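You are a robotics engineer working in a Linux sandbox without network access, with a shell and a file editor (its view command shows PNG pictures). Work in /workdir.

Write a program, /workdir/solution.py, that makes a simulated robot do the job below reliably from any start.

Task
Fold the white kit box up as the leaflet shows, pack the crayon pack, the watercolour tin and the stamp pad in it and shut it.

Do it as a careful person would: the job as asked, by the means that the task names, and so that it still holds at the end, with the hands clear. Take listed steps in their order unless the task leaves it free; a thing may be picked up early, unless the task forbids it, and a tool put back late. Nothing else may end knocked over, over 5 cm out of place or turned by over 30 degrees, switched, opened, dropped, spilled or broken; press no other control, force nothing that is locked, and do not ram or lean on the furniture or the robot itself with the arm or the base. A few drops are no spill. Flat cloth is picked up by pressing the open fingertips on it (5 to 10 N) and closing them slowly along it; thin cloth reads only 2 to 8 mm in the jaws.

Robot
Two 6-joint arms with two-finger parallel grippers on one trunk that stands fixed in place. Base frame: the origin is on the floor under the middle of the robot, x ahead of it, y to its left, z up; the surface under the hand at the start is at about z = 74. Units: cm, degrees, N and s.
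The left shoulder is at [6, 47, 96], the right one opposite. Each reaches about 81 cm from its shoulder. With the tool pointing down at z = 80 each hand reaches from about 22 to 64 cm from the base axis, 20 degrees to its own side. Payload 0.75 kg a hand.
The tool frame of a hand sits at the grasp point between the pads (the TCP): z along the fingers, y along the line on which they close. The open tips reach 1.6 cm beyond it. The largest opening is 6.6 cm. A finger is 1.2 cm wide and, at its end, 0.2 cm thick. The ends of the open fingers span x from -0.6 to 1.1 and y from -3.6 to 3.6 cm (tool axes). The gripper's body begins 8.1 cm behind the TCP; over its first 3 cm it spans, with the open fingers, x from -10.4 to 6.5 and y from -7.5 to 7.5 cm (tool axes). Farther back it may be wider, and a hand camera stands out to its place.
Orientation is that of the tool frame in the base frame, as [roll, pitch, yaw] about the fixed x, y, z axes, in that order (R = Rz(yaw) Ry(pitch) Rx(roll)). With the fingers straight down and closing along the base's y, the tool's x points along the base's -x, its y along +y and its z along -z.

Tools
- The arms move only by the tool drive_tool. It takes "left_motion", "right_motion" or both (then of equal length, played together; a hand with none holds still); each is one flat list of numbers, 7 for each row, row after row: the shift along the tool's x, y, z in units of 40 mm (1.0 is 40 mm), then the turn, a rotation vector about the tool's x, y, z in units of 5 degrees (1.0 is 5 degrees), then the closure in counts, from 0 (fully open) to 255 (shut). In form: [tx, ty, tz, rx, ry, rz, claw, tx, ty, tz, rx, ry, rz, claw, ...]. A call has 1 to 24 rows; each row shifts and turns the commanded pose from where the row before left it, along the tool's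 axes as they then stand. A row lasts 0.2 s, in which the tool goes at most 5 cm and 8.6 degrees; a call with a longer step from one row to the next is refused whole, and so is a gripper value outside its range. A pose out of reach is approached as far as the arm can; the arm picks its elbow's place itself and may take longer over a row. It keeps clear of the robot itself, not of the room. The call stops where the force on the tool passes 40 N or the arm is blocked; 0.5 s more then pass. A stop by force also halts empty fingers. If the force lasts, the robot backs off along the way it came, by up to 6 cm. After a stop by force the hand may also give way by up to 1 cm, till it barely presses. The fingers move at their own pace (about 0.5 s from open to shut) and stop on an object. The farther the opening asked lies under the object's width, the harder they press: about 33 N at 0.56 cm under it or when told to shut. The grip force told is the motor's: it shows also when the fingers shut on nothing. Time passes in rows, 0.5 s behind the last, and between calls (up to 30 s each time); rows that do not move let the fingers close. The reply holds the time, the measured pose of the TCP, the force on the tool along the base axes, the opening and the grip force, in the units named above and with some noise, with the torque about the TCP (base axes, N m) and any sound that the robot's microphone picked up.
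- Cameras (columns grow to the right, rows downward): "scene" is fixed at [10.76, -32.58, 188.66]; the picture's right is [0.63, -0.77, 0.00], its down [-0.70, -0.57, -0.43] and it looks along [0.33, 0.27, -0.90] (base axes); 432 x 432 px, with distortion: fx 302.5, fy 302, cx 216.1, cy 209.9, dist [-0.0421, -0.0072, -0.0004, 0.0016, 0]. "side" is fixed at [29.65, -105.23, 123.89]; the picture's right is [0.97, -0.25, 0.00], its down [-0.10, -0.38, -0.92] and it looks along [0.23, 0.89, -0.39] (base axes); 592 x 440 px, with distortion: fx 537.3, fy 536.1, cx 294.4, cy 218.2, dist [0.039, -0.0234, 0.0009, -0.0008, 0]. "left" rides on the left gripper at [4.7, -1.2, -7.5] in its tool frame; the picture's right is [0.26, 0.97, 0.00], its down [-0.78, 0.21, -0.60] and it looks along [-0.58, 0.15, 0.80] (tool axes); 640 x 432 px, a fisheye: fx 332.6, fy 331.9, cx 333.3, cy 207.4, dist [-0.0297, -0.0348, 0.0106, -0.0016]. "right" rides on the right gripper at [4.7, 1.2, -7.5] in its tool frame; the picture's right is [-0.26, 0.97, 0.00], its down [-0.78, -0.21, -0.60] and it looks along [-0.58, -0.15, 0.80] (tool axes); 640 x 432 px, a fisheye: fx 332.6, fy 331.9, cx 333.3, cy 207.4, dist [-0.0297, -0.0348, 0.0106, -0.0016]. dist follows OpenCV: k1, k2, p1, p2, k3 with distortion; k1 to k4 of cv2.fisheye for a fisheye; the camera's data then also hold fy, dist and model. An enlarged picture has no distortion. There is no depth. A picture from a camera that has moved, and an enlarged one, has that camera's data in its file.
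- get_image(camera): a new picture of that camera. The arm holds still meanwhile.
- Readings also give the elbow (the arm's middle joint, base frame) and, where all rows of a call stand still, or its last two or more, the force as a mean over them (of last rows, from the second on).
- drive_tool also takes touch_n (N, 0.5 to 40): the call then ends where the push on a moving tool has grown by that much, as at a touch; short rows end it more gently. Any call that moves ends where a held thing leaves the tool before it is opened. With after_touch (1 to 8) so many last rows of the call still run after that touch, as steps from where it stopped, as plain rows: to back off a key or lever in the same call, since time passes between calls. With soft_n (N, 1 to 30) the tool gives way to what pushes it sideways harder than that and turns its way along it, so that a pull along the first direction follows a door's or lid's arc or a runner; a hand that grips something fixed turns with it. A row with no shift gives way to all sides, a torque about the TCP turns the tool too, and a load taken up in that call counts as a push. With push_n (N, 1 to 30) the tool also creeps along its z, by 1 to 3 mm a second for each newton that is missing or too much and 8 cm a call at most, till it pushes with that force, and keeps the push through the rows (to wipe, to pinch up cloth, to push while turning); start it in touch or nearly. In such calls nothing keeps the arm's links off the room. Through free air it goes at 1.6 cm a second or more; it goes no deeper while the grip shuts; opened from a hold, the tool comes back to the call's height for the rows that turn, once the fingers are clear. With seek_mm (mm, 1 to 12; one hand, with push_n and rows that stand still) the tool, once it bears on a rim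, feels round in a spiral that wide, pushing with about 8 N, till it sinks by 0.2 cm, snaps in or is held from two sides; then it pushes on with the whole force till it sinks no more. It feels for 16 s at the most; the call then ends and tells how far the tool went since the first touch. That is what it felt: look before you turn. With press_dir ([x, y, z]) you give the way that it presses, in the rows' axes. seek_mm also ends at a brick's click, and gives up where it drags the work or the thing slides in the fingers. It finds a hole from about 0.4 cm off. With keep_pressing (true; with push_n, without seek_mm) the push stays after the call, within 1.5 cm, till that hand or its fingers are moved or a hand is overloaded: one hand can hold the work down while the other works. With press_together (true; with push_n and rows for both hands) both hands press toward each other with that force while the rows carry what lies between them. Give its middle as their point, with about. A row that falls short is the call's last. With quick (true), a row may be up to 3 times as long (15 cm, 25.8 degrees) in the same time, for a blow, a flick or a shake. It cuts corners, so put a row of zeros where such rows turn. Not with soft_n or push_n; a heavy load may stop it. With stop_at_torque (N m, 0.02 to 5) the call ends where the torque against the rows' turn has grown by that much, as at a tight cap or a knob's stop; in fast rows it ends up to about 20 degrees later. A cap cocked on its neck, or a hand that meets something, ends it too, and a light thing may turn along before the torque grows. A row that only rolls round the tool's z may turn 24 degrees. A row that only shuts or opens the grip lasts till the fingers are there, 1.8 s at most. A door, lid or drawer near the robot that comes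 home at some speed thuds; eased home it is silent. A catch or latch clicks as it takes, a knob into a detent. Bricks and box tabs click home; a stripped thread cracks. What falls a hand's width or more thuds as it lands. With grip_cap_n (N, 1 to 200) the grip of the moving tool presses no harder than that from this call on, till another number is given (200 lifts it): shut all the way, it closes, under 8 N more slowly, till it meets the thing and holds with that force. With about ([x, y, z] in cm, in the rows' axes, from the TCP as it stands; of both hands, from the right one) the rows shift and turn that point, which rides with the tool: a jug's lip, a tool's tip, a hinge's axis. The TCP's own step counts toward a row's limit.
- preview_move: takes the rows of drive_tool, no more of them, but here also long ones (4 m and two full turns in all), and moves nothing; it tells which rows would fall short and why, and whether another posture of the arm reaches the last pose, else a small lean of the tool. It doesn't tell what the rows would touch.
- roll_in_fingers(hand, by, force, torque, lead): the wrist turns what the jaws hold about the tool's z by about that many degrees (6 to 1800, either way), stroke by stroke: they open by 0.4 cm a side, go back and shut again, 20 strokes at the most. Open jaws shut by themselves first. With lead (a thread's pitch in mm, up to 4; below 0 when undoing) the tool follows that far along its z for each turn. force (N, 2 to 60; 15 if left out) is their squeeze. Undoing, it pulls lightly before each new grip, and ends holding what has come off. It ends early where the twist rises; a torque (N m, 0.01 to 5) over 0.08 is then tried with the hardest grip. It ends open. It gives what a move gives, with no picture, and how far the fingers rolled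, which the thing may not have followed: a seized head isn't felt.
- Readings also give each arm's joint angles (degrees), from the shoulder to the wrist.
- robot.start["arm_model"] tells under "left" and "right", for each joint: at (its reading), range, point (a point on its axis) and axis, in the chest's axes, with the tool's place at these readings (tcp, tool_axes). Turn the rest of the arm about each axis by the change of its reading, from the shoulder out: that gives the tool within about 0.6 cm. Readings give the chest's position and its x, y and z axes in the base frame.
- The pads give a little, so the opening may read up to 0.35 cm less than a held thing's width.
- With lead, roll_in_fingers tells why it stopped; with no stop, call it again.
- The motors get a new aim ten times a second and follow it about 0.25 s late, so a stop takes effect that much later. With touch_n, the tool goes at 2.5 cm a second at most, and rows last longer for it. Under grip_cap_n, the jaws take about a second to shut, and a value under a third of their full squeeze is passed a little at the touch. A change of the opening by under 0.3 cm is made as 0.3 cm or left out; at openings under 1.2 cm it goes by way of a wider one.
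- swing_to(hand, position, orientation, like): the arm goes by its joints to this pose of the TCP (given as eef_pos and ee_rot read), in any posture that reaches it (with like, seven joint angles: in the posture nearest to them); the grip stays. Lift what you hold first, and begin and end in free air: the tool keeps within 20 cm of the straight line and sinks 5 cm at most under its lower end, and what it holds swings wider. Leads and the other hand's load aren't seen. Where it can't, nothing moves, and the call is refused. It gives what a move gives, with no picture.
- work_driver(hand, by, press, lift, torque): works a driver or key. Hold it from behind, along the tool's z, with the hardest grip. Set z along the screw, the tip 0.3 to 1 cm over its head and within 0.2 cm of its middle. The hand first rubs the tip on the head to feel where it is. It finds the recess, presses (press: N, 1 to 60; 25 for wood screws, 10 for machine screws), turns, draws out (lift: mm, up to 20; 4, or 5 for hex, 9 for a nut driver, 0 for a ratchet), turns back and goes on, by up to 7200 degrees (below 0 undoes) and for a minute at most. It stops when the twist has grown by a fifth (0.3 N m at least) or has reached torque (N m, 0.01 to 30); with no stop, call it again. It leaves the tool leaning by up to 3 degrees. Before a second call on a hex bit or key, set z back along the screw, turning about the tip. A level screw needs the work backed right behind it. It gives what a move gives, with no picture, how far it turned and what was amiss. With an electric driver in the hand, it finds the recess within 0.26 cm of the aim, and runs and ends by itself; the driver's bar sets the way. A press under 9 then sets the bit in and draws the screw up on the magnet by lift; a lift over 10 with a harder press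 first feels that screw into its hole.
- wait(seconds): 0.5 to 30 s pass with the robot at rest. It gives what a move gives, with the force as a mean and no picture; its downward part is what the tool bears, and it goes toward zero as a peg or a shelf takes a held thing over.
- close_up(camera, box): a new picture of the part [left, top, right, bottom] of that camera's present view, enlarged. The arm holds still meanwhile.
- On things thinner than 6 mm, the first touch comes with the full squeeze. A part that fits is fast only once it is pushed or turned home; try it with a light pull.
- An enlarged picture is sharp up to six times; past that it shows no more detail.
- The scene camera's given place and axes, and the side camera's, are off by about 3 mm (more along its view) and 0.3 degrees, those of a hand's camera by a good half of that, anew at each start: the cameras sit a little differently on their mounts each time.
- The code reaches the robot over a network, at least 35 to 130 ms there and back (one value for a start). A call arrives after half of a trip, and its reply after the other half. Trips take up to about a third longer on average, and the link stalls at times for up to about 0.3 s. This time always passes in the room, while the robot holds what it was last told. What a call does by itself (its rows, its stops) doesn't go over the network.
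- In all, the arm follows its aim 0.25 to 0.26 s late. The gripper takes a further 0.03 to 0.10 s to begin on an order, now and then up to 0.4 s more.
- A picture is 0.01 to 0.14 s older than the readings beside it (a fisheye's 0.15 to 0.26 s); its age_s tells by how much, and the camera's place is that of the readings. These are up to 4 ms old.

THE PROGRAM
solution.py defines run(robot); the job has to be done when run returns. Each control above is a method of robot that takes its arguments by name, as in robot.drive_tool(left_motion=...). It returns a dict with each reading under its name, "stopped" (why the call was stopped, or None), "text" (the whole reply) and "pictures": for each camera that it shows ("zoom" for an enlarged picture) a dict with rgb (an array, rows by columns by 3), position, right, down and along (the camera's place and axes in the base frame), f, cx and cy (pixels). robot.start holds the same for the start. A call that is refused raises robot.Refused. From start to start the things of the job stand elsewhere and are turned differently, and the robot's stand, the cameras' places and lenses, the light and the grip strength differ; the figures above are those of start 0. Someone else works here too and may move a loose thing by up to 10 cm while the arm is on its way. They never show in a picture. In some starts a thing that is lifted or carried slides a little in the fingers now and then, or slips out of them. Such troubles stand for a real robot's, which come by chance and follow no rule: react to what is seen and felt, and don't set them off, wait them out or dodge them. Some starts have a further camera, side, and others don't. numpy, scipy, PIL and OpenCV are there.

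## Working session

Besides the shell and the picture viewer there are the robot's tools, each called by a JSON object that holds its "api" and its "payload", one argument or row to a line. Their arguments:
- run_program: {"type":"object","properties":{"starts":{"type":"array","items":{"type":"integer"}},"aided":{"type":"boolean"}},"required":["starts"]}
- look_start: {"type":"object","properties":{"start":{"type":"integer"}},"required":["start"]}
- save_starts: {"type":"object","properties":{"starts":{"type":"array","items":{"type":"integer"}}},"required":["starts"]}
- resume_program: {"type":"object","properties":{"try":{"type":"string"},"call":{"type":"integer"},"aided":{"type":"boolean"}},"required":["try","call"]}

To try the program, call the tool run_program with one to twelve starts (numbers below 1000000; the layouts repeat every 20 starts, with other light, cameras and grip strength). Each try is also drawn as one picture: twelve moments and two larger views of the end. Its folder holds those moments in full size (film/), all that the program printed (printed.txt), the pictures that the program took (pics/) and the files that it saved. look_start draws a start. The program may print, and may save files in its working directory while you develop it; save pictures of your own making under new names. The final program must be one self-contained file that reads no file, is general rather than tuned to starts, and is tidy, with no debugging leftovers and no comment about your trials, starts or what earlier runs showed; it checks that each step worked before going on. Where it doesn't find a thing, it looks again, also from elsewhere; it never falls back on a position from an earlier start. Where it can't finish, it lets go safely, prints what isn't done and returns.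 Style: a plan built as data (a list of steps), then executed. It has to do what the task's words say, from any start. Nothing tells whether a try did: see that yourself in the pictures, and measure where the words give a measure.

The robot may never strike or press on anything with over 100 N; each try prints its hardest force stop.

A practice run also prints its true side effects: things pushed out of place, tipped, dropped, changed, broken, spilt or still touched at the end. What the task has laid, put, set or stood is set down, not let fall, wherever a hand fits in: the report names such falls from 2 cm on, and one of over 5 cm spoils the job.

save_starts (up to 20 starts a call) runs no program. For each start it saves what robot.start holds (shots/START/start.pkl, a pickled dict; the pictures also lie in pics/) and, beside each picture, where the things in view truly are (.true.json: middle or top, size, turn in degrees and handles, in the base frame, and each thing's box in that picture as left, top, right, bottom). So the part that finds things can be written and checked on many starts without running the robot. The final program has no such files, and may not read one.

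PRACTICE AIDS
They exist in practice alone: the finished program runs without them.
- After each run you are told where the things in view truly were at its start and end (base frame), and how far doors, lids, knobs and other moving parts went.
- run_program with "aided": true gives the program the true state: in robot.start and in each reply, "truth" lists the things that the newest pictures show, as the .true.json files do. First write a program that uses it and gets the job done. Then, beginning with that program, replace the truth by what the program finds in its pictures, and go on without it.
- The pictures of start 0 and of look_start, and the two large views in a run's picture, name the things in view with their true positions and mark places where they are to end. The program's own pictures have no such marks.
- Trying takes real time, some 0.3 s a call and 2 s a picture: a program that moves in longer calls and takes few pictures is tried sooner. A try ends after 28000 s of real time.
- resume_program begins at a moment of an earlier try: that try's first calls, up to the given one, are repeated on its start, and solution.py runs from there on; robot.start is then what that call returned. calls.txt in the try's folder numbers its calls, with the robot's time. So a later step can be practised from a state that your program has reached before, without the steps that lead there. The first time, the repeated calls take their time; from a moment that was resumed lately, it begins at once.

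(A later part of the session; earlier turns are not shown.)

```bash
cd /workdir; cat src/d_arms.py
```

```text
# ---------------------------------------------------------------- the arms

STIFFNESS = np.array([0.75, 4.0, 4.2, 2.0, 3.0, 2.0])  # N m for each degree that a joint trails
PARKED = {LEFT: tool_at([31, 31, 95], aim(-35, 72), 4.0), RIGHT: tool_at([30, -33, 97], aim(30, 72), 4.0)}


def other_hand(hand):
    return LEFT if hand == RIGHT else RIGHT


def play_limits(q):
    """How far each joint's aim must lead, moving backward and forward, to overcome its friction."""
    shoulder = np.interp(q[1], [-10, 20, 60], [1.65, 2.35, 2.7])
    return np.array([-0.18, -shoulder, -0.85, -0.2, -0.3, -0.2]), np.array([0.22, 0.0, 0.0, 0.2, 0.2, 0.2])


def track_ease(track):
    """How well a track of joint angles keeps off the limits and the singular postures; 1 is ample."""
    if track is None:
        return -9.0
    return min(np.minimum(track - JOINT_MIN, JOINT_MAX - track).min() / 10, (np.abs(track[:, 4]).min() - 4) / 18,
               (track[:, 2].min() - ELBOW_BEND - 8) / 15)


def best_posture(hand, way):
    """The ease of a way and the joint angles at its start from which it is easiest."""
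    options = [(min(track_ease(follow(hand, way, q)), 1.3) - 0.25 * (q[4] < 0), q) for q in postures(hand, way[0])]
    return max(options, key=lambda option: option[0], default=(-9.0, None))


def way_ease(hand, way, boxes=(), zones=KEEP_OUT):
    """How comfortable a way is, given the box's state at each of its poses; 1 is ample, 0 too tight."""
    ease = best_posture(hand, way)[0]
    if ease > -1:
        ease = min(ease, *(room_gap(hand_points(hand, pose), zones) / 1.5 for pose in way),
                   *(hand_points(hand, pose, BODY_ONLY)[:, 2].min() - TABLE for pose in way),
                   *(hand_gap(hand, pose, box.points(), BODY_ONLY) for pose, box in zip(way, boxes)))
    return ease


class Arm:
    """What is asked of one arm, and what has been sent to get it there."""

    def __init__(self, hand):
        self.hand = hand
        self.q = np.zeros(6)       # the joint readings that are wanted
        self.opening = OPEN
        self.error = np.zeros(6)   # true joint angles less their readings, as its camera tells
        self.force = np.zeros(3)   # the force that the tool is to press with
        self.strain = np.zeros(6)  # the wanted angles plus the deflection that gives this force
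        self.play = np.zeros(6)
        self.sent = None

    @property
    def pose(self):
        return Pose(*forward(self.hand, self.q + self.error)[:2], self.opening)

    def row(self, q, opening):
        """The row of drive_tool that brings the readings to q in spite of friction and load."""
        strain = q + jacobian(self.hand, q).T @ self.force / STIFFNESS if self.force.any() else q
        self.play = np.clip(self.play + 5 * (strain - self.strain), *play_limits(q))
        self.q, self.opening, self.strain = q, opening, strain
        place, axes = forward(self.hand, strain + self.play)[:2]
        shift, turn = self.sent.R.T @ (place - self.sent.p), to_rotvec(self.sent.R.T @ axes)
        share = min(1.0, 4.9 / (np.linalg.norm(shift) + 1e-9), np.radians(8.5) / (np.linalg.norm(turn) + 1e-9))
        self.sent = self.sent.toward(Pose(place, axes, opening), share)
        return [*(shift * share / 4), *(np.degrees(turn) * share / 5), 255 * (1 - np.clip(opening / OPEN, 0, 1))]


class Arms:
    """Moves the hands through true poses and keeps the robot's latest readings."""

    def __init__(self, robot):
        self.robot, self.readings = robot, robot.start
        self.arm = {hand: Arm(hand) for hand in HANDS}
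        self.clicks = 0
        for hand in HANDS:
            self.arm[hand].opening = self.width(hand)
            self.accept_readings(hand)

    def call(self, tool, **arguments):
        try:
            self.readings = getattr(self.robot, tool)(**arguments)
        except self.robot.Refused as refusal:
            raise Setback(f"{tool} was refused: {refusal}") from refusal
        self.clicks += str(self.readings.get("heard")).count("click")
        return self.readings

    def pose(self, hand):
        return self.arm[hand].pose

    def width(self, hand):
        return self.readings[f"{hand}_width"]

    def read_pose(self, hand):
        axes = Rotation.from_euler("xyz", self.readings[f"{hand}_ee_rot"], degrees=True).as_matrix()
        return Pose(np.array(self.readings[f"{hand}_eef_pos"]), axes, self.width(hand))

    def read_joints(self, hand):
        q = np.delete(self.readings[f"{hand}_joint angles"], 2)
        exact = follow(hand, [self.read_pose(hand)], q) if abs(q[4]) > 8 else None
        return q if exact is None else exact[0]

    def reached(self, hand):
        """The true pose that the readings stand for."""
        return Pose(*forward(hand, self.read_joints(hand) + self.arm[hand].error)[:2], self.width(hand))

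    def accept_readings(self, hand):
        """Go on from where the arm is, as the robot does after a stop."""
        arm = self.arm[hand]
        arm.q = arm.strain = self.read_joints(hand)
        arm.sent, arm.play, arm.force = self.read_pose(hand), np.zeros(6), np.zeros(3)

    def play(self, tracks, **options):
        """Send tracks of (joint readings, opening) to one arm or, in step, to both."""
        while any(tracks.values()):
            rows = {f"{hand}_motion": [float(x) for q, opening in track[:24] for x in self.arm[hand].row(q, opening)]
                    for hand, track in tracks.items()}
            reply = self.call("drive_tool", **rows, **options)
            stopped, done = reply["stopped"] or "", 24
            if "held thing left" in stopped:
                # A springy panel gives this report too, so the steps judge by the jaws' width.
                row = re.search(r"row (\d+)", stopped)
                count = len(next(iter(tracks.values())))
                done = min(int(row.group(1)) - 1 if row else 23, count - 1)
                for hand, arm in self.arm.items():
                    arm.sent = self.read_pose(hand)
                    tracks.setdefault(hand, [(arm.q, arm.opening)] * count)
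            elif stopped:
                for hand in HANDS:
                    self.accept_readings(hand)
                raise Setback(stopped.split("(the readings")[0])
            elif "out of reach" in reply["text"]:
                for hand in tracks:
                    self.accept_readings(hand)
                raise Setback("a pose is out of reach")
            tracks = {hand: track[done:] for hand, track in tracks.items()}

    def move(self, ways, pace=2.8, **options):
        """Take one hand, or both in step, through lists of poses, `pace` cm in each row."""
        tracks = {hand: [] for hand in ways}
        last = {hand: self.pose(hand) for hand in ways}
        joints = {hand: self.arm[hand].q + self.arm[hand].error for hand in ways}
        for goals in zip(*ways.values()):
            goals = dict(zip(ways, goals))
            length = max(max(np.linalg.norm(goal.p - last[hand].p) / pace,
                             angle_between(last[hand].R, goal.R) / min(6.0, 3 * pace)) for hand, goal in goals.items())
            count = max(1, int(np.ceil(length - 1e-3)))
            for count in (count, 2 * count, 4 * count):
                legs = {hand: [last[hand].toward(goal, (i + 1) / count) for i in range(count)]
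                        for hand, goal in goals.items()}
                angles = {hand: follow(hand, leg, joints[hand]) for hand, leg in legs.items()}
                for hand, q in angles.items():
                    if q is None or (q < JOINT_MIN).any() or (q > JOINT_MAX).any():
                        raise Setback(f"a way is beyond the {hand} arm's joints")
                if max(np.abs(np.diff([joints[hand], *q], axis=0)).max() for hand, q in angles.items()) < 18:
                    break
            for hand, leg in legs.items():
                tracks[hand] += [(q - self.arm[hand].error, pose.opening) for q, pose in zip(angles[hand], leg)]
                last[hand], joints[hand] = leg[-1], angles[hand][-1]
        self.play(tracks, **options)

    def go(self, hand, *way, **options):
        self.move({hand: way}, **options)

    def settle(self, goals):
        """Bring free hands to their poses, and make good what the readings show to be missing."""
        self.move({hand: [goal] for hand, goal in goals.items()}, pace=2.0)
        missing = {hand: goal.tip - self.reached(hand).tip for hand, goal in goals.items()}
        if max(np.linalg.norm(miss) for miss in missing.values()) > 0.25:
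            self.move({hand: [goals[hand].shifted(np.clip(miss, -1, 1))] for hand, miss in missing.items()})

    def jaws(self, hands, opening, **options):
        self.play({hand: [(self.arm[hand].q, opening)] * 2 for hand in hands}, **options)

    def wait(self, seconds):
        self.call("wait", seconds=seconds)

    def bear(self, forces):
        """Press down with these forces from the height at which the tools now stand."""
        ways = {}
        for hand, force in forces.items():
            self.arm[hand].force = -Z * force
            ways[hand] = [self.pose(hand).shifted(Z * (self.reached(hand).tip - self.pose(hand).tip)[2])]
        self.move(ways)

    def press(self, goals, force):
        """Land with the fingertips at the goals and keep pressing down there."""
        self.move({hand: [goal.shifted(Z * 1.5)] for hand, goal in goals.items()})
        self.move({hand: [goal] for hand, goal in goals.items()}, pace=0.8)
        for _ in range(4):
            before = [self.reached(hand).tip[2] for hand in goals]
            self.bear(dict.fromkeys(goals, force))
            if max(height - self.reached(hand).tip[2] for hand, height in zip(goals, before)) < 0.15:
                break

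    def lift(self, hands, height):
        """Stop pressing and rise straight up."""
        for hand in hands:
            self.arm[hand].force = np.zeros(3)
        self.move({hand: [self.reached(hand).opened(self.arm[hand].opening).shifted(Z * up) for up in (0.2, height)]
                   for hand in hands}, pace=2.0)

    def swing(self, hand, q):
        """Go to the joint readings q by swing_to, which also fixes the commanded pose outright."""
        arm = self.arm[hand]
        place, axes = forward(hand, q)[:2]
        reply = self.call("swing_to", hand=hand, position=place.tolist(), like=np.insert(q, 2, 0).tolist(),
                          orientation=Rotation.from_matrix(axes).as_euler("xyz", degrees=True).tolist())
        self.accept_readings(hand)
        if reply["stopped"]:
            raise Setback(reply["stopped"])
        arm.sent, arm.play = Pose(place, axes, arm.opening), np.clip(q - arm.q, *play_limits(q))

    def free_gap(self, hand, pose, cloud):
        """Room round a travelling hand: to the table, the keep-out zones, the box and the other arm."""
        points = hand_points(hand, pose)
        return min(room_gap(points), points[:, 2].min() - TABLE, hand_gap(hand, pose, cloud),
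                   arms_gap({hand: pose, other_hand(hand): self.pose(other_hand(hand))}) - 1.5)

    def travel(self, hand, goal, box, q=None):
        """Go through free air to a pose, by the joints, over the box if need be."""
        arm, cloud = self.arm[hand], box.points()
        start = arm.q + arm.error
        q = best_posture(hand, [goal])[1] if q is None else q
        if q is None:
            raise Setback("a pose is out of reach")
        if start[4] * q[4] < 0:
            high = PARKED[hand].shifted(Z * 8)
            before, after = postures(hand, high)[::1 if start[4] > 0 else -1]
            before, after = (np.clip(joints, JOINT_MIN + 40, JOINT_MAX - 40) for joints in (before, after))
            self.travel(hand, Pose(*forward(hand, before)[:2], goal.opening), box, before)
            self.swing(hand, after)
            start = arm.q + arm.error
        here = arm.pose
        needed = min(2.5, *(self.free_gap(hand, pose.opened(goal.opening), cloud) - 0.3 for pose in (here, goal)))
        best = (-99, None)
        for rise, back in ((0, 0), (5, 0), (5, 4), (10, 0), (10, 4), (16, 0), (16, 4), (24, 0)):
            top = max(here.p[2], goal.p[2]) + rise
            vias = [follow(hand, [pose.backed(back).shifted(Z * min(top - pose.p[2], rise + 8))], joints)
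                    for pose, joints in ((here, start), (goal, q))] if rise else []
            stops = [start, *(via[0] for via in vias if track_ease(via) > 0), q]
            track = np.vstack([np.linspace(a, b, 2 + int(max(
                np.abs(b - a).sum() / 11, np.abs(b - a).max() / 5.5,
                np.linalg.norm(forward(hand, a)[0] - forward(hand, b)[0]) / 2.6)))[1:] for a, b in zip(stops, stops[1:])])
            gap = min(self.free_gap(hand, Pose(*forward(hand, joints)[:2], goal.opening), cloud) for joints in track[::2])
            best = max(best, (gap, track), key=lambda option: option[0])
            if gap >= needed:
                break
        if best[0] < min(needed, 0.0) - 0.5:
            raise Setback(f"no free way for the {hand} hand")
        self.play({hand: [(joints - arm.error, goal.opening) for joints in best[1]]})

    def park(self, hand, box):
        if np.linalg.norm(self.pose(hand).p - PARKED[hand].p) > 3 or angle_between(self.pose(hand).R, PARKED[hand].R) > 20:
            self.travel(hand, PARKED[hand], box)
            self.swing(hand, self.arm[hand].q)
```

```bash
cd /workdir; cat src/e_steps.py src/f_plan.py
```

```text
# ---------------------------------------------------------------- handling the box

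# A pinch on a panel: where the fingertips lie on it and which way the tool points along it, both
# in the flat blank's axes, and whether the tool's y is the panel's inward (1) or outward normal.
# A panel that lies too low for the hand is met at a slant: its `lead` is what the jaws fold it by.
Grip = namedtuple("Grip", "hand panel spot heading face lead", defaults=[0])
UNDERSIDE = np.array([0.85, 0.0, 1.6])


def pinch(box, grip, opening=0.0):
    axes = box.frame(grip.panel)[0]
    return tool_at(box.point(grip.panel, *grip.spot),
                   tool_axes(axes @ rot(Z, grip.heading)[:, 0], axes[:, 2] * grip.face), opening)


def held(box, grips):
    return box.folded({grip.panel: box.angles[grip.panel] + grip.lead for grip in grips})


def way_in(box, grip, opening=4.0, depth=6.0):
    """The pose before a pinch, and the pose in which the open jaws straddle the panel."""
    pose = tool_at(pinch(box, grip).tip, pinch(held(box, [grip]), grip).R, opening)
    lowest = pose.tip[2] - abs(pose.R[2, 1]) * (opening / 2 + 0.2) - abs(pose.R[2, 0]) * 0.5
    pose = pose.shifted(Z * max(0.0, TABLE + 0.7 - lowest))
    return [pose.shifted(-depth * pinch(box, grip).R[:, 2]), pose]


def grip_ease(grip, box, states):
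    return way_ease(grip.hand, way_in(box, grip) + [pinch(state, grip) for state in states], [box, box, *states])


def distance_to(box, place):
    """How far the box's corners are from where they would be at a place."""
    return np.hypot(*(box.middle[:2] - place[:2])) + abs(wrap(box.heading - place[2])) / 4


class Job:
    """The arms, the eyes and the latest state of the box, with the moves that all steps share."""

    def __init__(self, robot):
        self.arms = Arms(robot)
        self.eyes = Eyes(self.arms)
        self.box = None

    def see(self, expected=None, hands=()):
        self.box = self.eyes.find_box(expected or self.box, hands)
        return self.box

    def easiest(self, hand, ways):
        """Of ways that are functions of the box, the first that is comfortable, else the least tight."""
        return max(ways, key=lambda way: min(1.0, way_ease(hand, way(self.box), itertools.repeat(self.box))))

    def approach(self, ways):
        """Bring hands to the starts of their ways, which are functions of the box, and look there."""
        for _ in range(3):
            before = {hand: way(self.box) for hand, way in ways.items()}
            for hand, way in before.items():
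                self.arms.travel(hand, way[0], self.box, best_posture(hand, way)[1])
            self.see(hands=list(ways))
            starts = {hand: way(self.box)[0] for hand, way in ways.items()}
            if all(np.linalg.norm(starts[hand].p - before[hand][0].p) < 2.5 for hand in ways):
                return self.arms.move({hand: [start] for hand, start in starts.items()})
        raise Setback("the box keeps moving")

    def take(self, grips, states=lambda box: [], opening=4.5, depth=6.0):
        """Pinch panels, in postures that suit the states through which they are to be carried."""
        def way(grip):
            return lambda box: way_in(box, grip, opening, depth) + [pinch(state, grip) for state in states(held(box, grips))]

        self.approach({grip.hand: way(grip) for grip in grips})
        self.arms.settle({grip.hand: way_in(self.box, grip, opening)[1] for grip in grips})
        self.box = held(self.box, grips)
        self.arms.move({grip.hand: [pinch(self.box, grip, opening / 2 if grip.lead else 0.0)] for grip in grips})
        self.arms.jaws([grip.hand for grip in grips], 0.0)
        self.check_hold(grips)
        return self.see()

    def check_hold(self, grips):
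        for grip in grips:
            if not 0.08 < self.arms.width(grip.hand) < 1.0:
                raise Setback(f"the {grip.hand} hand does not hold the {grip.panel}")

    def carry(self, grips, states, pace=2.5):
        """Lead the pinched panels through states of the box."""
        ways = {}
        for grip in grips:
            tool, axes = self.arms.reached(grip.hand), self.box.frame(grip.panel)[0]
            spot = self.box.local(tool.p, grip.panel)
            ways[grip.hand] = [Pose(state.point(grip.panel, *spot), state.frame(grip.panel)[0] @ axes.T @ tool.R, 0.0)
                               for state in states]
        self.arms.move(ways, pace)
        self.box = states[-1]
        self.check_hold(grips)

    def release(self, hands, opening=3.2, depth=6.0):
        self.arms.jaws(hands, opening)
        self.arms.move({hand: [self.arms.pose(hand).backed(depth)] for hand in hands})

    def hold_down(self, hand, spot, axes, force):
        """Keep a spot of the blank on the table with the shut fingertips; `axes` turn with the box."""
        def finger(box):
            return tool_at(box.placed(*box.place)(*spot), rot(Z, box.heading) @ axes)

        self.approach({hand: lambda box: [finger(box).shifted(Z * 8), finger(box)]})
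        self.arms.press({hand: finger(self.box)}, force)

    def park(self, hands=HANDS):
        for hand in hands:
            self.arms.park(hand, self.box)


# ---------------------------------------------------------------- the steps

def drag(job, place):
    """Slide the flat blank under two fingertips, stroke by stroke; the right one goes on pressing."""
    arms, goal = job.arms, job.box.placed(*place)
    spots = {LEFT: [(2, 14), (2, 10), (-3, 10)], RIGHT: [(0, -28), (-4, -26), (-4, -21)]}
    forces, contacts = {LEFT: 15, RIGHT: 7}, {}

    def finger(box, spot, axes):
        return tool_at(box(*spot, CARD), axes)

    def land(hand):
        options = [(spot, aim(40 * MIRROR[hand], dip)) for spot in spots[hand] for dip in (78, 68, 58)]
        states = [job.box, *job.box.until(goal, 2)]
        contacts[hand] = max(options, key=lambda option: min(1.0, way_ease(hand, [finger(box, *option) for box in states])))
        job.approach({hand: lambda box: [finger(box, *contacts[hand]).shifted(Z * up) for up in (7, 0)]})
        arms.press({hand: finger(job.box, *contacts[hand])}, forces[hand])

    for hand in HANDS:
        land(hand)
    for _ in range(14):
        touched = {hand: job.box.local(arms.reached(hand).tip) for hand in HANDS}
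        shifts = {hand: (goal(*spot) - job.box(*spot)) * [1, 1, 0] for hand, spot in touched.items()}
        longest = max(np.linalg.norm(shift) for shift in shifts.values())
        if longest < 0.5:
            return arms.lift([LEFT], 7)
        slipped = [hand for hand in HANDS if np.linalg.norm(touched[hand][:2] - contacts[hand][0]) > 4]
        if slipped:
            arms.lift(slipped[:1], 5)
            land(slipped[0])
            continue
        share = min(1.0, 7 / longest)
        arms.move({hand: [arms.pose(hand).shifted(shift * share)] for hand, shift in shifts.items()}, pace=1.2)
        job.see(job.box.toward(goal, share))
    raise Setback("the blank does not follow the fingers")


def make_handle(job, overhang_at, bend_at):
    """Pinch the inner wall where it overhangs the table, and crease it so that it stands up."""
    arms, handle = job.arms, Grip(LEFT, "inner", (-7.7, 15.8), -90, -1)
    drag(job, overhang_at)
    box = job.see()
    axes, lower_tip = aim(-100, 55, -120), TIP + Y * OPEN / 2
    outside = tool_at(box(-7.2, 19.1, -CARD / 2) + Y * 1.5, axes, OPEN, lower_tip)
    arms.travel(LEFT, outside.shifted([1, 1, 6]), box)
    arms.settle({LEFT: outside.shifted(Z * 1.5)})
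    arms.go(LEFT, *(outside.shifted(by) for by in ([0, 0, -1.5], [0, -3, -1.5], [0, -4.2, 1])), pace=0.7)
    start = arms.pose(LEFT).p + axes @ lower_tip
    arms.go(LEFT, *(tool_at(start + Z * 4 * f ** 0.7 - box.direction(0, f), rot(box.direction(1, 0), -20 * f) @ axes,
                            OPEN * (1 - f), TIP + Y * OPEN * (1 - f) / 2) for f in np.linspace(0, 1, 7)[1:]))
    arms.jaws([LEFT], 0.0)
    job.check_hold([handle])
    arms.lift([RIGHT], 7)
    job.park([RIGHT])
    box = job.see(box.turned(box.direction(1, 0), 6, box(0, -13)).folded(front=7, top=10, inner=11))
    flat = FLAT.placed(*bend_at, 0.3)
    job.carry([handle], box.until(flat.folded(top=10, inner=60), 2) + [flat.folded(top=14, inner=98)], pace=2.0)
    arms.wait(3)
    job.carry([handle], [FLAT.placed(*bend_at).folded(top=5, inner=60)], pace=2.0)
    job.release([LEFT])


def tilted(box, side, degrees, pivot=14.0):
    """The box with one side raised, turned about a line on its other side."""
    return box.turned(box.direction(0, 1), -side * degrees, box(-pivot * side, 0))


def raise_side(job, wall, heading, tilt, tilt_at, fold_at, leave_at):
    """The left hand tilts the blank by its handle; the right hand takes a side wall and overbends it."""
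    side = side_of(wall)
    handle, grip = Grip(LEFT, "inner", (6 * side, 16.0), -90, -1), Grip(RIGHT, wall, (11 * side, -1), heading, -1)

    def raising(box):
        return [tilted(box.toward(box.placed(*tilt_at), f), side, tilt * f) for f in (0.25, 0.5, 0.75, 1)]

    def lowering(box):
        start, end = box.placed(*tilt_at), box.placed(*fold_at, 0.3)
        return [tilted(start.toward(end, f), side, tilt * (1 - f), 11.4 + 2 * side).folded({wall: 90 * f ** 0.8})
                for f in np.linspace(0, 1, 9)[1:]]

    job.carry([handle], raising(job.take([handle], raising, opening=3.2)))
    job.see()
    job.take([grip], lowering, opening=OPEN, depth=6.5)
    job.release([LEFT])
    job.park([LEFT])
    job.carry([grip], lowering(job.see()))
    box = job.see()
    upright = box.placed(*fold_at, 0.3).folded({wall: 90})
    over = upright.folded({wall: 136})
    job.carry([grip], box.until(over, 4))
    job.arms.wait(4)
    job.carry([grip], over.until(upright, 3) + upright.until(box.placed(*leave_at, 0.1).folded({wall: 84}), 2))
    job.release([RIGHT])
    job.park([RIGHT])


def fold_ears(job, grips, fold_at, leave_at):
    """Overbend two ears that lie crosswise, one in each hand."""
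    def bent(box, place, share):
        return box.placed(*place).folded({grip.panel: share * (124 if "front" in grip.panel else 142) for grip in grips})

    def folding(box):
        return box.until(bent(box, fold_at, 1.0), 12)

    box = job.take(grips, folding, opening=5.0)
    job.carry(grips, folding(box))
    job.arms.wait(3)
    eased = bent(box, fold_at, 0.59)
    job.carry(grips, job.box.until(eased, 6) + eased.until(bent(box, leave_at, 0.59), 6))
    job.release(HANDS, 2.7)
    job.park()


def tipped(box, degrees):
    """The tray turned up about the back crease, while the back wall and the lid stay flat."""
    inner = min(box.angles["inner"], 97 - box.angles["top"] - degrees)
    return box.folded(back=degrees, lid=0, inner=inner).turned(box.direction(1, 0), degrees, box(0, -8.15))


def sliding(box, place):
    return box.until(box.placed(*place, 0.2), 3) + [box.placed(*place)]


def handles(box):
    """The pinches by which the box can be moved as it now stands."""
    if box.angles["inner"] > 35 and box.angles["front"] < 20:
        yield from (Grip(LEFT, "inner", (u, 16.1), skew - 90, -1) for u in (0, -5, 5) for skew in (0, 22, -22))
    for wall, skew, hand, face in itertools.product(("near", "far"), (0, 25, -25), HANDS, (1, -1)):
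        if box.angles[wall] > 60:
            yield Grip(hand, wall, (12.6 * side_of(wall), 0), 90 + 90 * side_of(wall) + skew, face)


def bring(job, place):
    """Slide the box to a place, in as many goes as the arms' reach makes necessary."""
    for _ in range(5):
        box = job.box
        if distance_to(box, place) < 3.0:
            return
        for share in (1.0, 0.6, 0.35):
            stop = box.toward(box.placed(*place), share).place
            ease, grip = max(((min(1.0, grip_ease(grip, box, sliding(box, stop))), grip) for grip in handles(box)),
                             key=lambda option: option[0])
            if ease > 0.5:
                break
        job.park([other_hand(grip.hand)])
        job.carry([grip], sliding(job.take([grip], lambda box: sliding(box, stop), opening=3.2), stop))
        job.release([grip.hand])
        job.park([grip.hand])
        job.see()
    raise Setback("the box cannot be brought to its place")


def crease_back(job, tip_at, leave_at):
    """Tip the tray while the back wall is held down, so that the lid comes to stand off the table."""
    handle = Grip(LEFT, "inner", (-5, 16.2), -68, -1)

    def tipping(box):
        return [tipped(box, degrees) for degrees in np.linspace(0, 84, 9)[1:]]

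    box = job.take([handle], lambda box: sliding(box, tip_at) + tipping(box.placed(*tip_at)), opening=3.2)
    job.carry([handle], sliding(box, tip_at))
    job.hold_down(RIGHT, (0, -13, CARD), aim(60, 55), 10)
    box = job.see()
    box = box.placed(*box.place)
    job.carry([handle], tipping(box))
    job.arms.wait(3)
    job.see()
    job.carry([handle], tipping(box)[-2:3:-1])
    job.arms.lift([RIGHT], 8)
    job.park([RIGHT])
    job.carry([handle], tipping(box)[3::-1] + sliding(box.folded(back=13, inner=72), leave_at))
    job.release([LEFT])


def raise_front(job, fold_at):
    """Crease the front wall by the handle, while the right hand holds the base down."""
    handle = Grip(LEFT, "inner", (4, 16.1), -90, -1)

    def raising(box):
        half, up = box.folded(front=45, inner=48), box.folded(front=88, inner=14)
        return box.until(half, 4) + half.until(up, 4)

    box = job.take([handle], lambda box: sliding(box, fold_at) + raising(box.placed(*fold_at)), opening=3.2)
    job.carry([handle], sliding(box, fold_at))
    job.hold_down(RIGHT, (0, -1, CARD), aim(60, 66, 180), 16)
    job.carry([handle], raising(job.see()), pace=2.0)
    job.arms.wait(2)
    job.carry([handle], job.box.until(job.box.folded(front=30, inner=78), 4), pace=2.0)
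    job.arms.wait(2)
    job.carry([handle], [job.box.folded(front=46, inner=46)], pace=2.0)
    job.release([LEFT], depth=5.0)


def roll_over(job):
    """Roll the inner wall over the front ears and squeeze it home until its tabs click."""
    arms = job.arms

    def pusher(box, front, top, inner):
        spot = box.folded(front=front, top=top, inner=inner).point("inner", 5.5, 17.3, -CARD / 2)
        return tool_at(spot, aim(box.heading - 97, 29), 0.0, UNDERSIDE)

    def rolling(box):
        now = pusher(box, *(box.angles[name] for name in ("front", "top", "inner")))
        return [now.shifted(box.direction(0, 2)), now, *(pusher(box, *angles) for angles in (
            (62, 4, 54), (76, 6, 66), (84, 7, 77), (86, 8, 88)))]

    def straddle(box, opening, v, z):
        axes = rot(box.direction(0, 1), -7) @ tool_axes(-Z, box.direction(0, -1))
        return tool_at(box(-5.2, v + opening / 2, z), axes, opening)

    job.approach({LEFT: rolling})
    for pose in rolling(job.box)[2:]:
        arms.go(LEFT, pose, pace=1.0)
        job.see()
    for _ in range(2):
        arms.bear({LEFT: 12})
        arms.wait(3)
        job.see()
    arms.lift([RIGHT], 7)
    box = job.see()
    arms.travel(RIGHT, straddle(box, 6, 4.2, 9), box)
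    box = job.see(hands=[RIGHT])
    arms.settle({RIGHT: straddle(box, 6, 4.2, 6.4)})
    for stage in ((5.5, 4.6, 4.4), (5.0, 5.0, 3.4), (4.2, 5.6, 2.7), (2.6, 6.6, 2.1)):
        arms.go(RIGHT, straddle(box, *stage), pace=0.6)
        arms.bear({LEFT: 14})
        arms.wait(1)
        job.see()
    clicks = arms.clicks
    for force in (18, 22, 25, 25, 28, 28, 28, 28):
        arms.jaws([RIGHT], 0.0)
        arms.bear({LEFT: force})
        arms.wait(1)
        job.see()
        if arms.clicks >= clicks + 2:
            break
        arms.jaws([RIGHT], 1.4)
        arms.wait(3)
        job.see()
    arms.bear({LEFT: 6})
    arms.jaws([RIGHT], 3.5)
    arms.lift([RIGHT], 8)
    arms.lift([LEFT], 6)
    job.box = job.box.folded(front=90, top=81, inner=98, near=89, far=89)
    job.park()


def raise_lid(job, hold_at, leave_at):
    """Swing the lid up by its flap while the back wall is held; it sinks back to where its edges can be taken."""
    grip = Grip(RIGHT, "flap", (-2, -31.2), 85, 1, 35)

    def swinging(box):
        return [box.placed(*box.place).folded(back=1, lid=lid, flap=max(5, 40 - lid)) for lid in range(15, 86, 14)]

    box = job.take([grip], lambda box: sliding(box, hold_at) + swinging(box.placed(*hold_at)), depth=5.0)
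    job.carry([grip], sliding(box, hold_at))
    job.hold_down(LEFT, (0, -11, CARD), aim(-90, 47), 14)
    job.carry([grip], swinging(job.see()))
    job.arms.wait(3)
    box = job.see()
    job.carry([grip], box.until(box.folded(lid=32), 4))
    job.arms.lift([LEFT], 9)
    job.park([LEFT])
    job.carry([grip], sliding(job.see().folded(back=10, lid=30, flap=15), leave_at))
    job.release([RIGHT], 2.5, 5.0)


def bending(box, panel, over, fold_at, leave_at):
    """States in which an edge of the lid is overbent against the table, and those that lead on from there."""
    flat = box.placed(*fold_at).folded({panel: 70}, back=2, lid=1)
    bent, eased = flat.folded({panel: over}), flat.folded({panel: 0.6 * over})
    return (box.until(flat, 5) + flat.until(bent, 4),
            bent.until(eased, 4) + eased.until(eased.placed(*leave_at).folded(back=10, lid=20), 5))


def fold_lid_edge(job, grip, **fold):
    box = job.take([grip], lambda box: sum(bending(box, grip.panel, **fold), []), depth=5.0)
    over, back = bending(box, grip.panel, **fold)
    job.carry([grip], over)
    job.arms.wait(3)
    job.see()
    job.carry([grip], back, pace=2.0)
    job.release([RIGHT], 2.5, 5.0)


def flatten_wings(job):
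    """Press both wings down flat on the lid, so that they come to stand square."""
    arms = job.arms
    bring(job, (42, 5, 3))
    job.hold_down(LEFT, (0, -11.3, CARD), aim(-90, 55), 12)
    for wing in WINGS:
        def strokes(turn, dip, roll, side=side_of(wing)):
            return lambda box: [tool_at(box.placed(*box.place)(u * side, -22, z), aim(box.heading + 90 + turn * side, dip, roll)) for u, z in (
                (13, 10), (12.6, 6.3), (9.0, 6.0), (7.9, 4.0), (7.4, 2.7), (6.7, 1.9), (6.0, 0.9))]

        stroke = job.easiest(RIGHT, itertools.starmap(strokes, itertools.product((25, 10, -5), (58, 70), (0, 180))))
        job.approach({RIGHT: stroke})
        way = stroke(job.box)
        arms.go(RIGHT, *way[1:], pace=1.0)
        arms.bear({RIGHT: 5})
        arms.wait(5)
        job.see()
        arms.lift([RIGHT], 0.8)
        arms.go(RIGHT, *way[-2:0:-1], pace=0.4)
        job.see()
        arms.go(RIGHT, way[0])
    arms.lift([LEFT], 8)
    job.park()


def shut_lid(job):
    """The left hand holds the front ridge and guides the flap; the right one raises the back wall and tilts the lid in."""
    arms = job.arms

    def pushes(roll):
        def way(box):
            spots = [(box(0, -34, 4.5), 33), (box(0, -25.5, 3.0), 33)]
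            spots += [(box.folded(back=back, lid=lid).point("lid", 0, -13.47 - out, -0.3), dip) for back, lid, out, dip in (
                (12, 32, 9.8, 5), (28, 33, 9.8, 5), (45, 33, 9.9, 8), (62, 33, 10, 15), (78, 33, 10.1, 25), (91, 33, 10.2, 32),
                (91, 45, 10.3, 36), (91, 55, 10.4, 40), (91, 63, 10.5, 42), (91, 70, 10.5, 44), (90, 76, 10.5, 45), (90, 82, 10.5, 45))]
            return [tool_at(spot, aim(box.heading + 90, dip, roll)) for spot, dip in spots]
        return way

    job.hold_down(LEFT, (0, 7.4, 5.9), aim(-90, 45), 12)
    push = job.easiest(RIGHT, [pushes(90), pushes(-90)])
    job.approach({RIGHT: push})
    for pose in push(job.box)[1:]:
        arms.go(RIGHT, pose, pace=1.2)
        job.see()
    arms.lift([LEFT], 0.5)
    arms.go(LEFT, arms.pose(LEFT).backed(5))
    job.see()
    arms.go(RIGHT, tool_at(job.box(0, 3, 5.9), arms.pose(RIGHT).R), pace=1.0)
    arms.bear({RIGHT: 8})
    arms.wait(3)
    job.see()
    arms.lift([RIGHT], 8)
    job.see()
    arms.wait(10)
    job.park()


# ---------------------------------------------------------------- the plan

Step = namedtuple("Step", "name action settings done")


def at_least(**limits):
    return lambda job: all(job.box.angles[name.replace("_", " ")] >= limit for name, limit in limits.items())


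def ear_grip(hand, ear, heading, face):
    return Grip(hand, ear, (12.3 * side_of(ear), 11.6 if "front" in ear else -11.6), heading, face)


PLAN = [
    Step("crease the inner wall as a handle", make_handle,
         dict(overhang_at=(36, -4, 25), bend_at=(39, -2, 10)), at_least(inner=35)),
    Step("raise the near side wall", raise_side,
         dict(wall="near", heading=5, tilt=38, tilt_at=(41, -6, 10), fold_at=(39, -17, 0), leave_at=(40.5, -13, 10)),
         at_least(near=70)),
    Step("raise the far side wall", raise_side,
         dict(wall="far", heading=163, tilt=68, tilt_at=(40.5, -13, 10), fold_at=(34.5, -20, 30), leave_at=(36, -4, 20)),
         at_least(far=70)),
    Step("fold in the first two ears", fold_ears,
         dict(grips=[ear_grip(LEFT, "far front ear", 190, -1), ear_grip(RIGHT, "near back ear", 0, 1)],
              fold_at=(35, 1, 26), leave_at=(35.5, 1.5, -16)),
         at_least(far_front_ear=58, near_back_ear=68)),
    Step("fold in the other two ears", fold_ears,
         dict(grips=[ear_grip(LEFT, "near front ear", 5, -1), ear_grip(RIGHT, "far back ear", 175, 1)],
              fold_at=(36.5, -7.4, -21), leave_at=(39, -5, -24)),
         at_least(near_front_ear=58, far_back_ear=68)),
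    Step("crease the back wall", crease_back,
         dict(tip_at=(40.5, -2, -35), leave_at=(37.5, -3, -24)),
         at_least(back=7)),
    Step("raise the front wall", raise_front, dict(fold_at=(38, -2, 12)), at_least(front=25)),
    Step("roll the inner wall over", roll_over, {}, at_least(front=85, top=70, inner=80)),
    Step("raise the lid", raise_lid, dict(hold_at=(40, 1, 5), leave_at=(40, -2, 15)), at_least(lid=12)),
    Step("fold the near wing", fold_lid_edge,
         dict(grip=Grip(RIGHT, "near wing", (-11.4, -24), 45, 1, 10), over=115, fold_at=(40, -2, 15), leave_at=(41, -1, 10)),
         at_least(near_wing=55)),
    Step("fold the flap", fold_lid_edge,
         dict(grip=Grip(RIGHT, "flap", (-2, -31.2), 90, 1), over=115, fold_at=(42, 0, 0), leave_at=(43, 0, -25)),
         at_least(flap=50)),
    Step("fold the far wing", fold_lid_edge,
         dict(grip=Grip(RIGHT, "far wing", (11.4, -20.8), 140, -1, 10), over=112, fold_at=(43, 0, -25), leave_at=(40, 4, -10)),
         at_least(far_wing=55)),
    Step("flatten the wings", flatten_wings, {}, at_least(near_wing=76, far_wing=76)),
    Step("shut the lid", shut_lid, {}, at_least(back=75, lid=75)),
]
TRIES = 1


def let_go(job):
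    job.arms.lift(HANDS, 5)


def carry_out(job, step):
    for _ in range(TRIES):
        if step.done(job):
            return True
        try:
            step.action(job, **step.settings)
        except Setback as setback:
            print(f"{step.name}: {setback}")
            let_go(job)
        job.see()
    return step.done(job)


def start(job):
    for hand in HANDS:
        job.arms.swing(hand, best_posture(hand, [PARKED[hand]])[1])
    job.see()


def run(robot):
    job = Job(robot)
    start(job)
    for number, step in enumerate(PLAN):
        if not carry_out(job, step):
            print("Not done:", "; ".join(rest.name for rest in PLAN[number:]))
            return
    print("The box is folded, packed and shut.")
```

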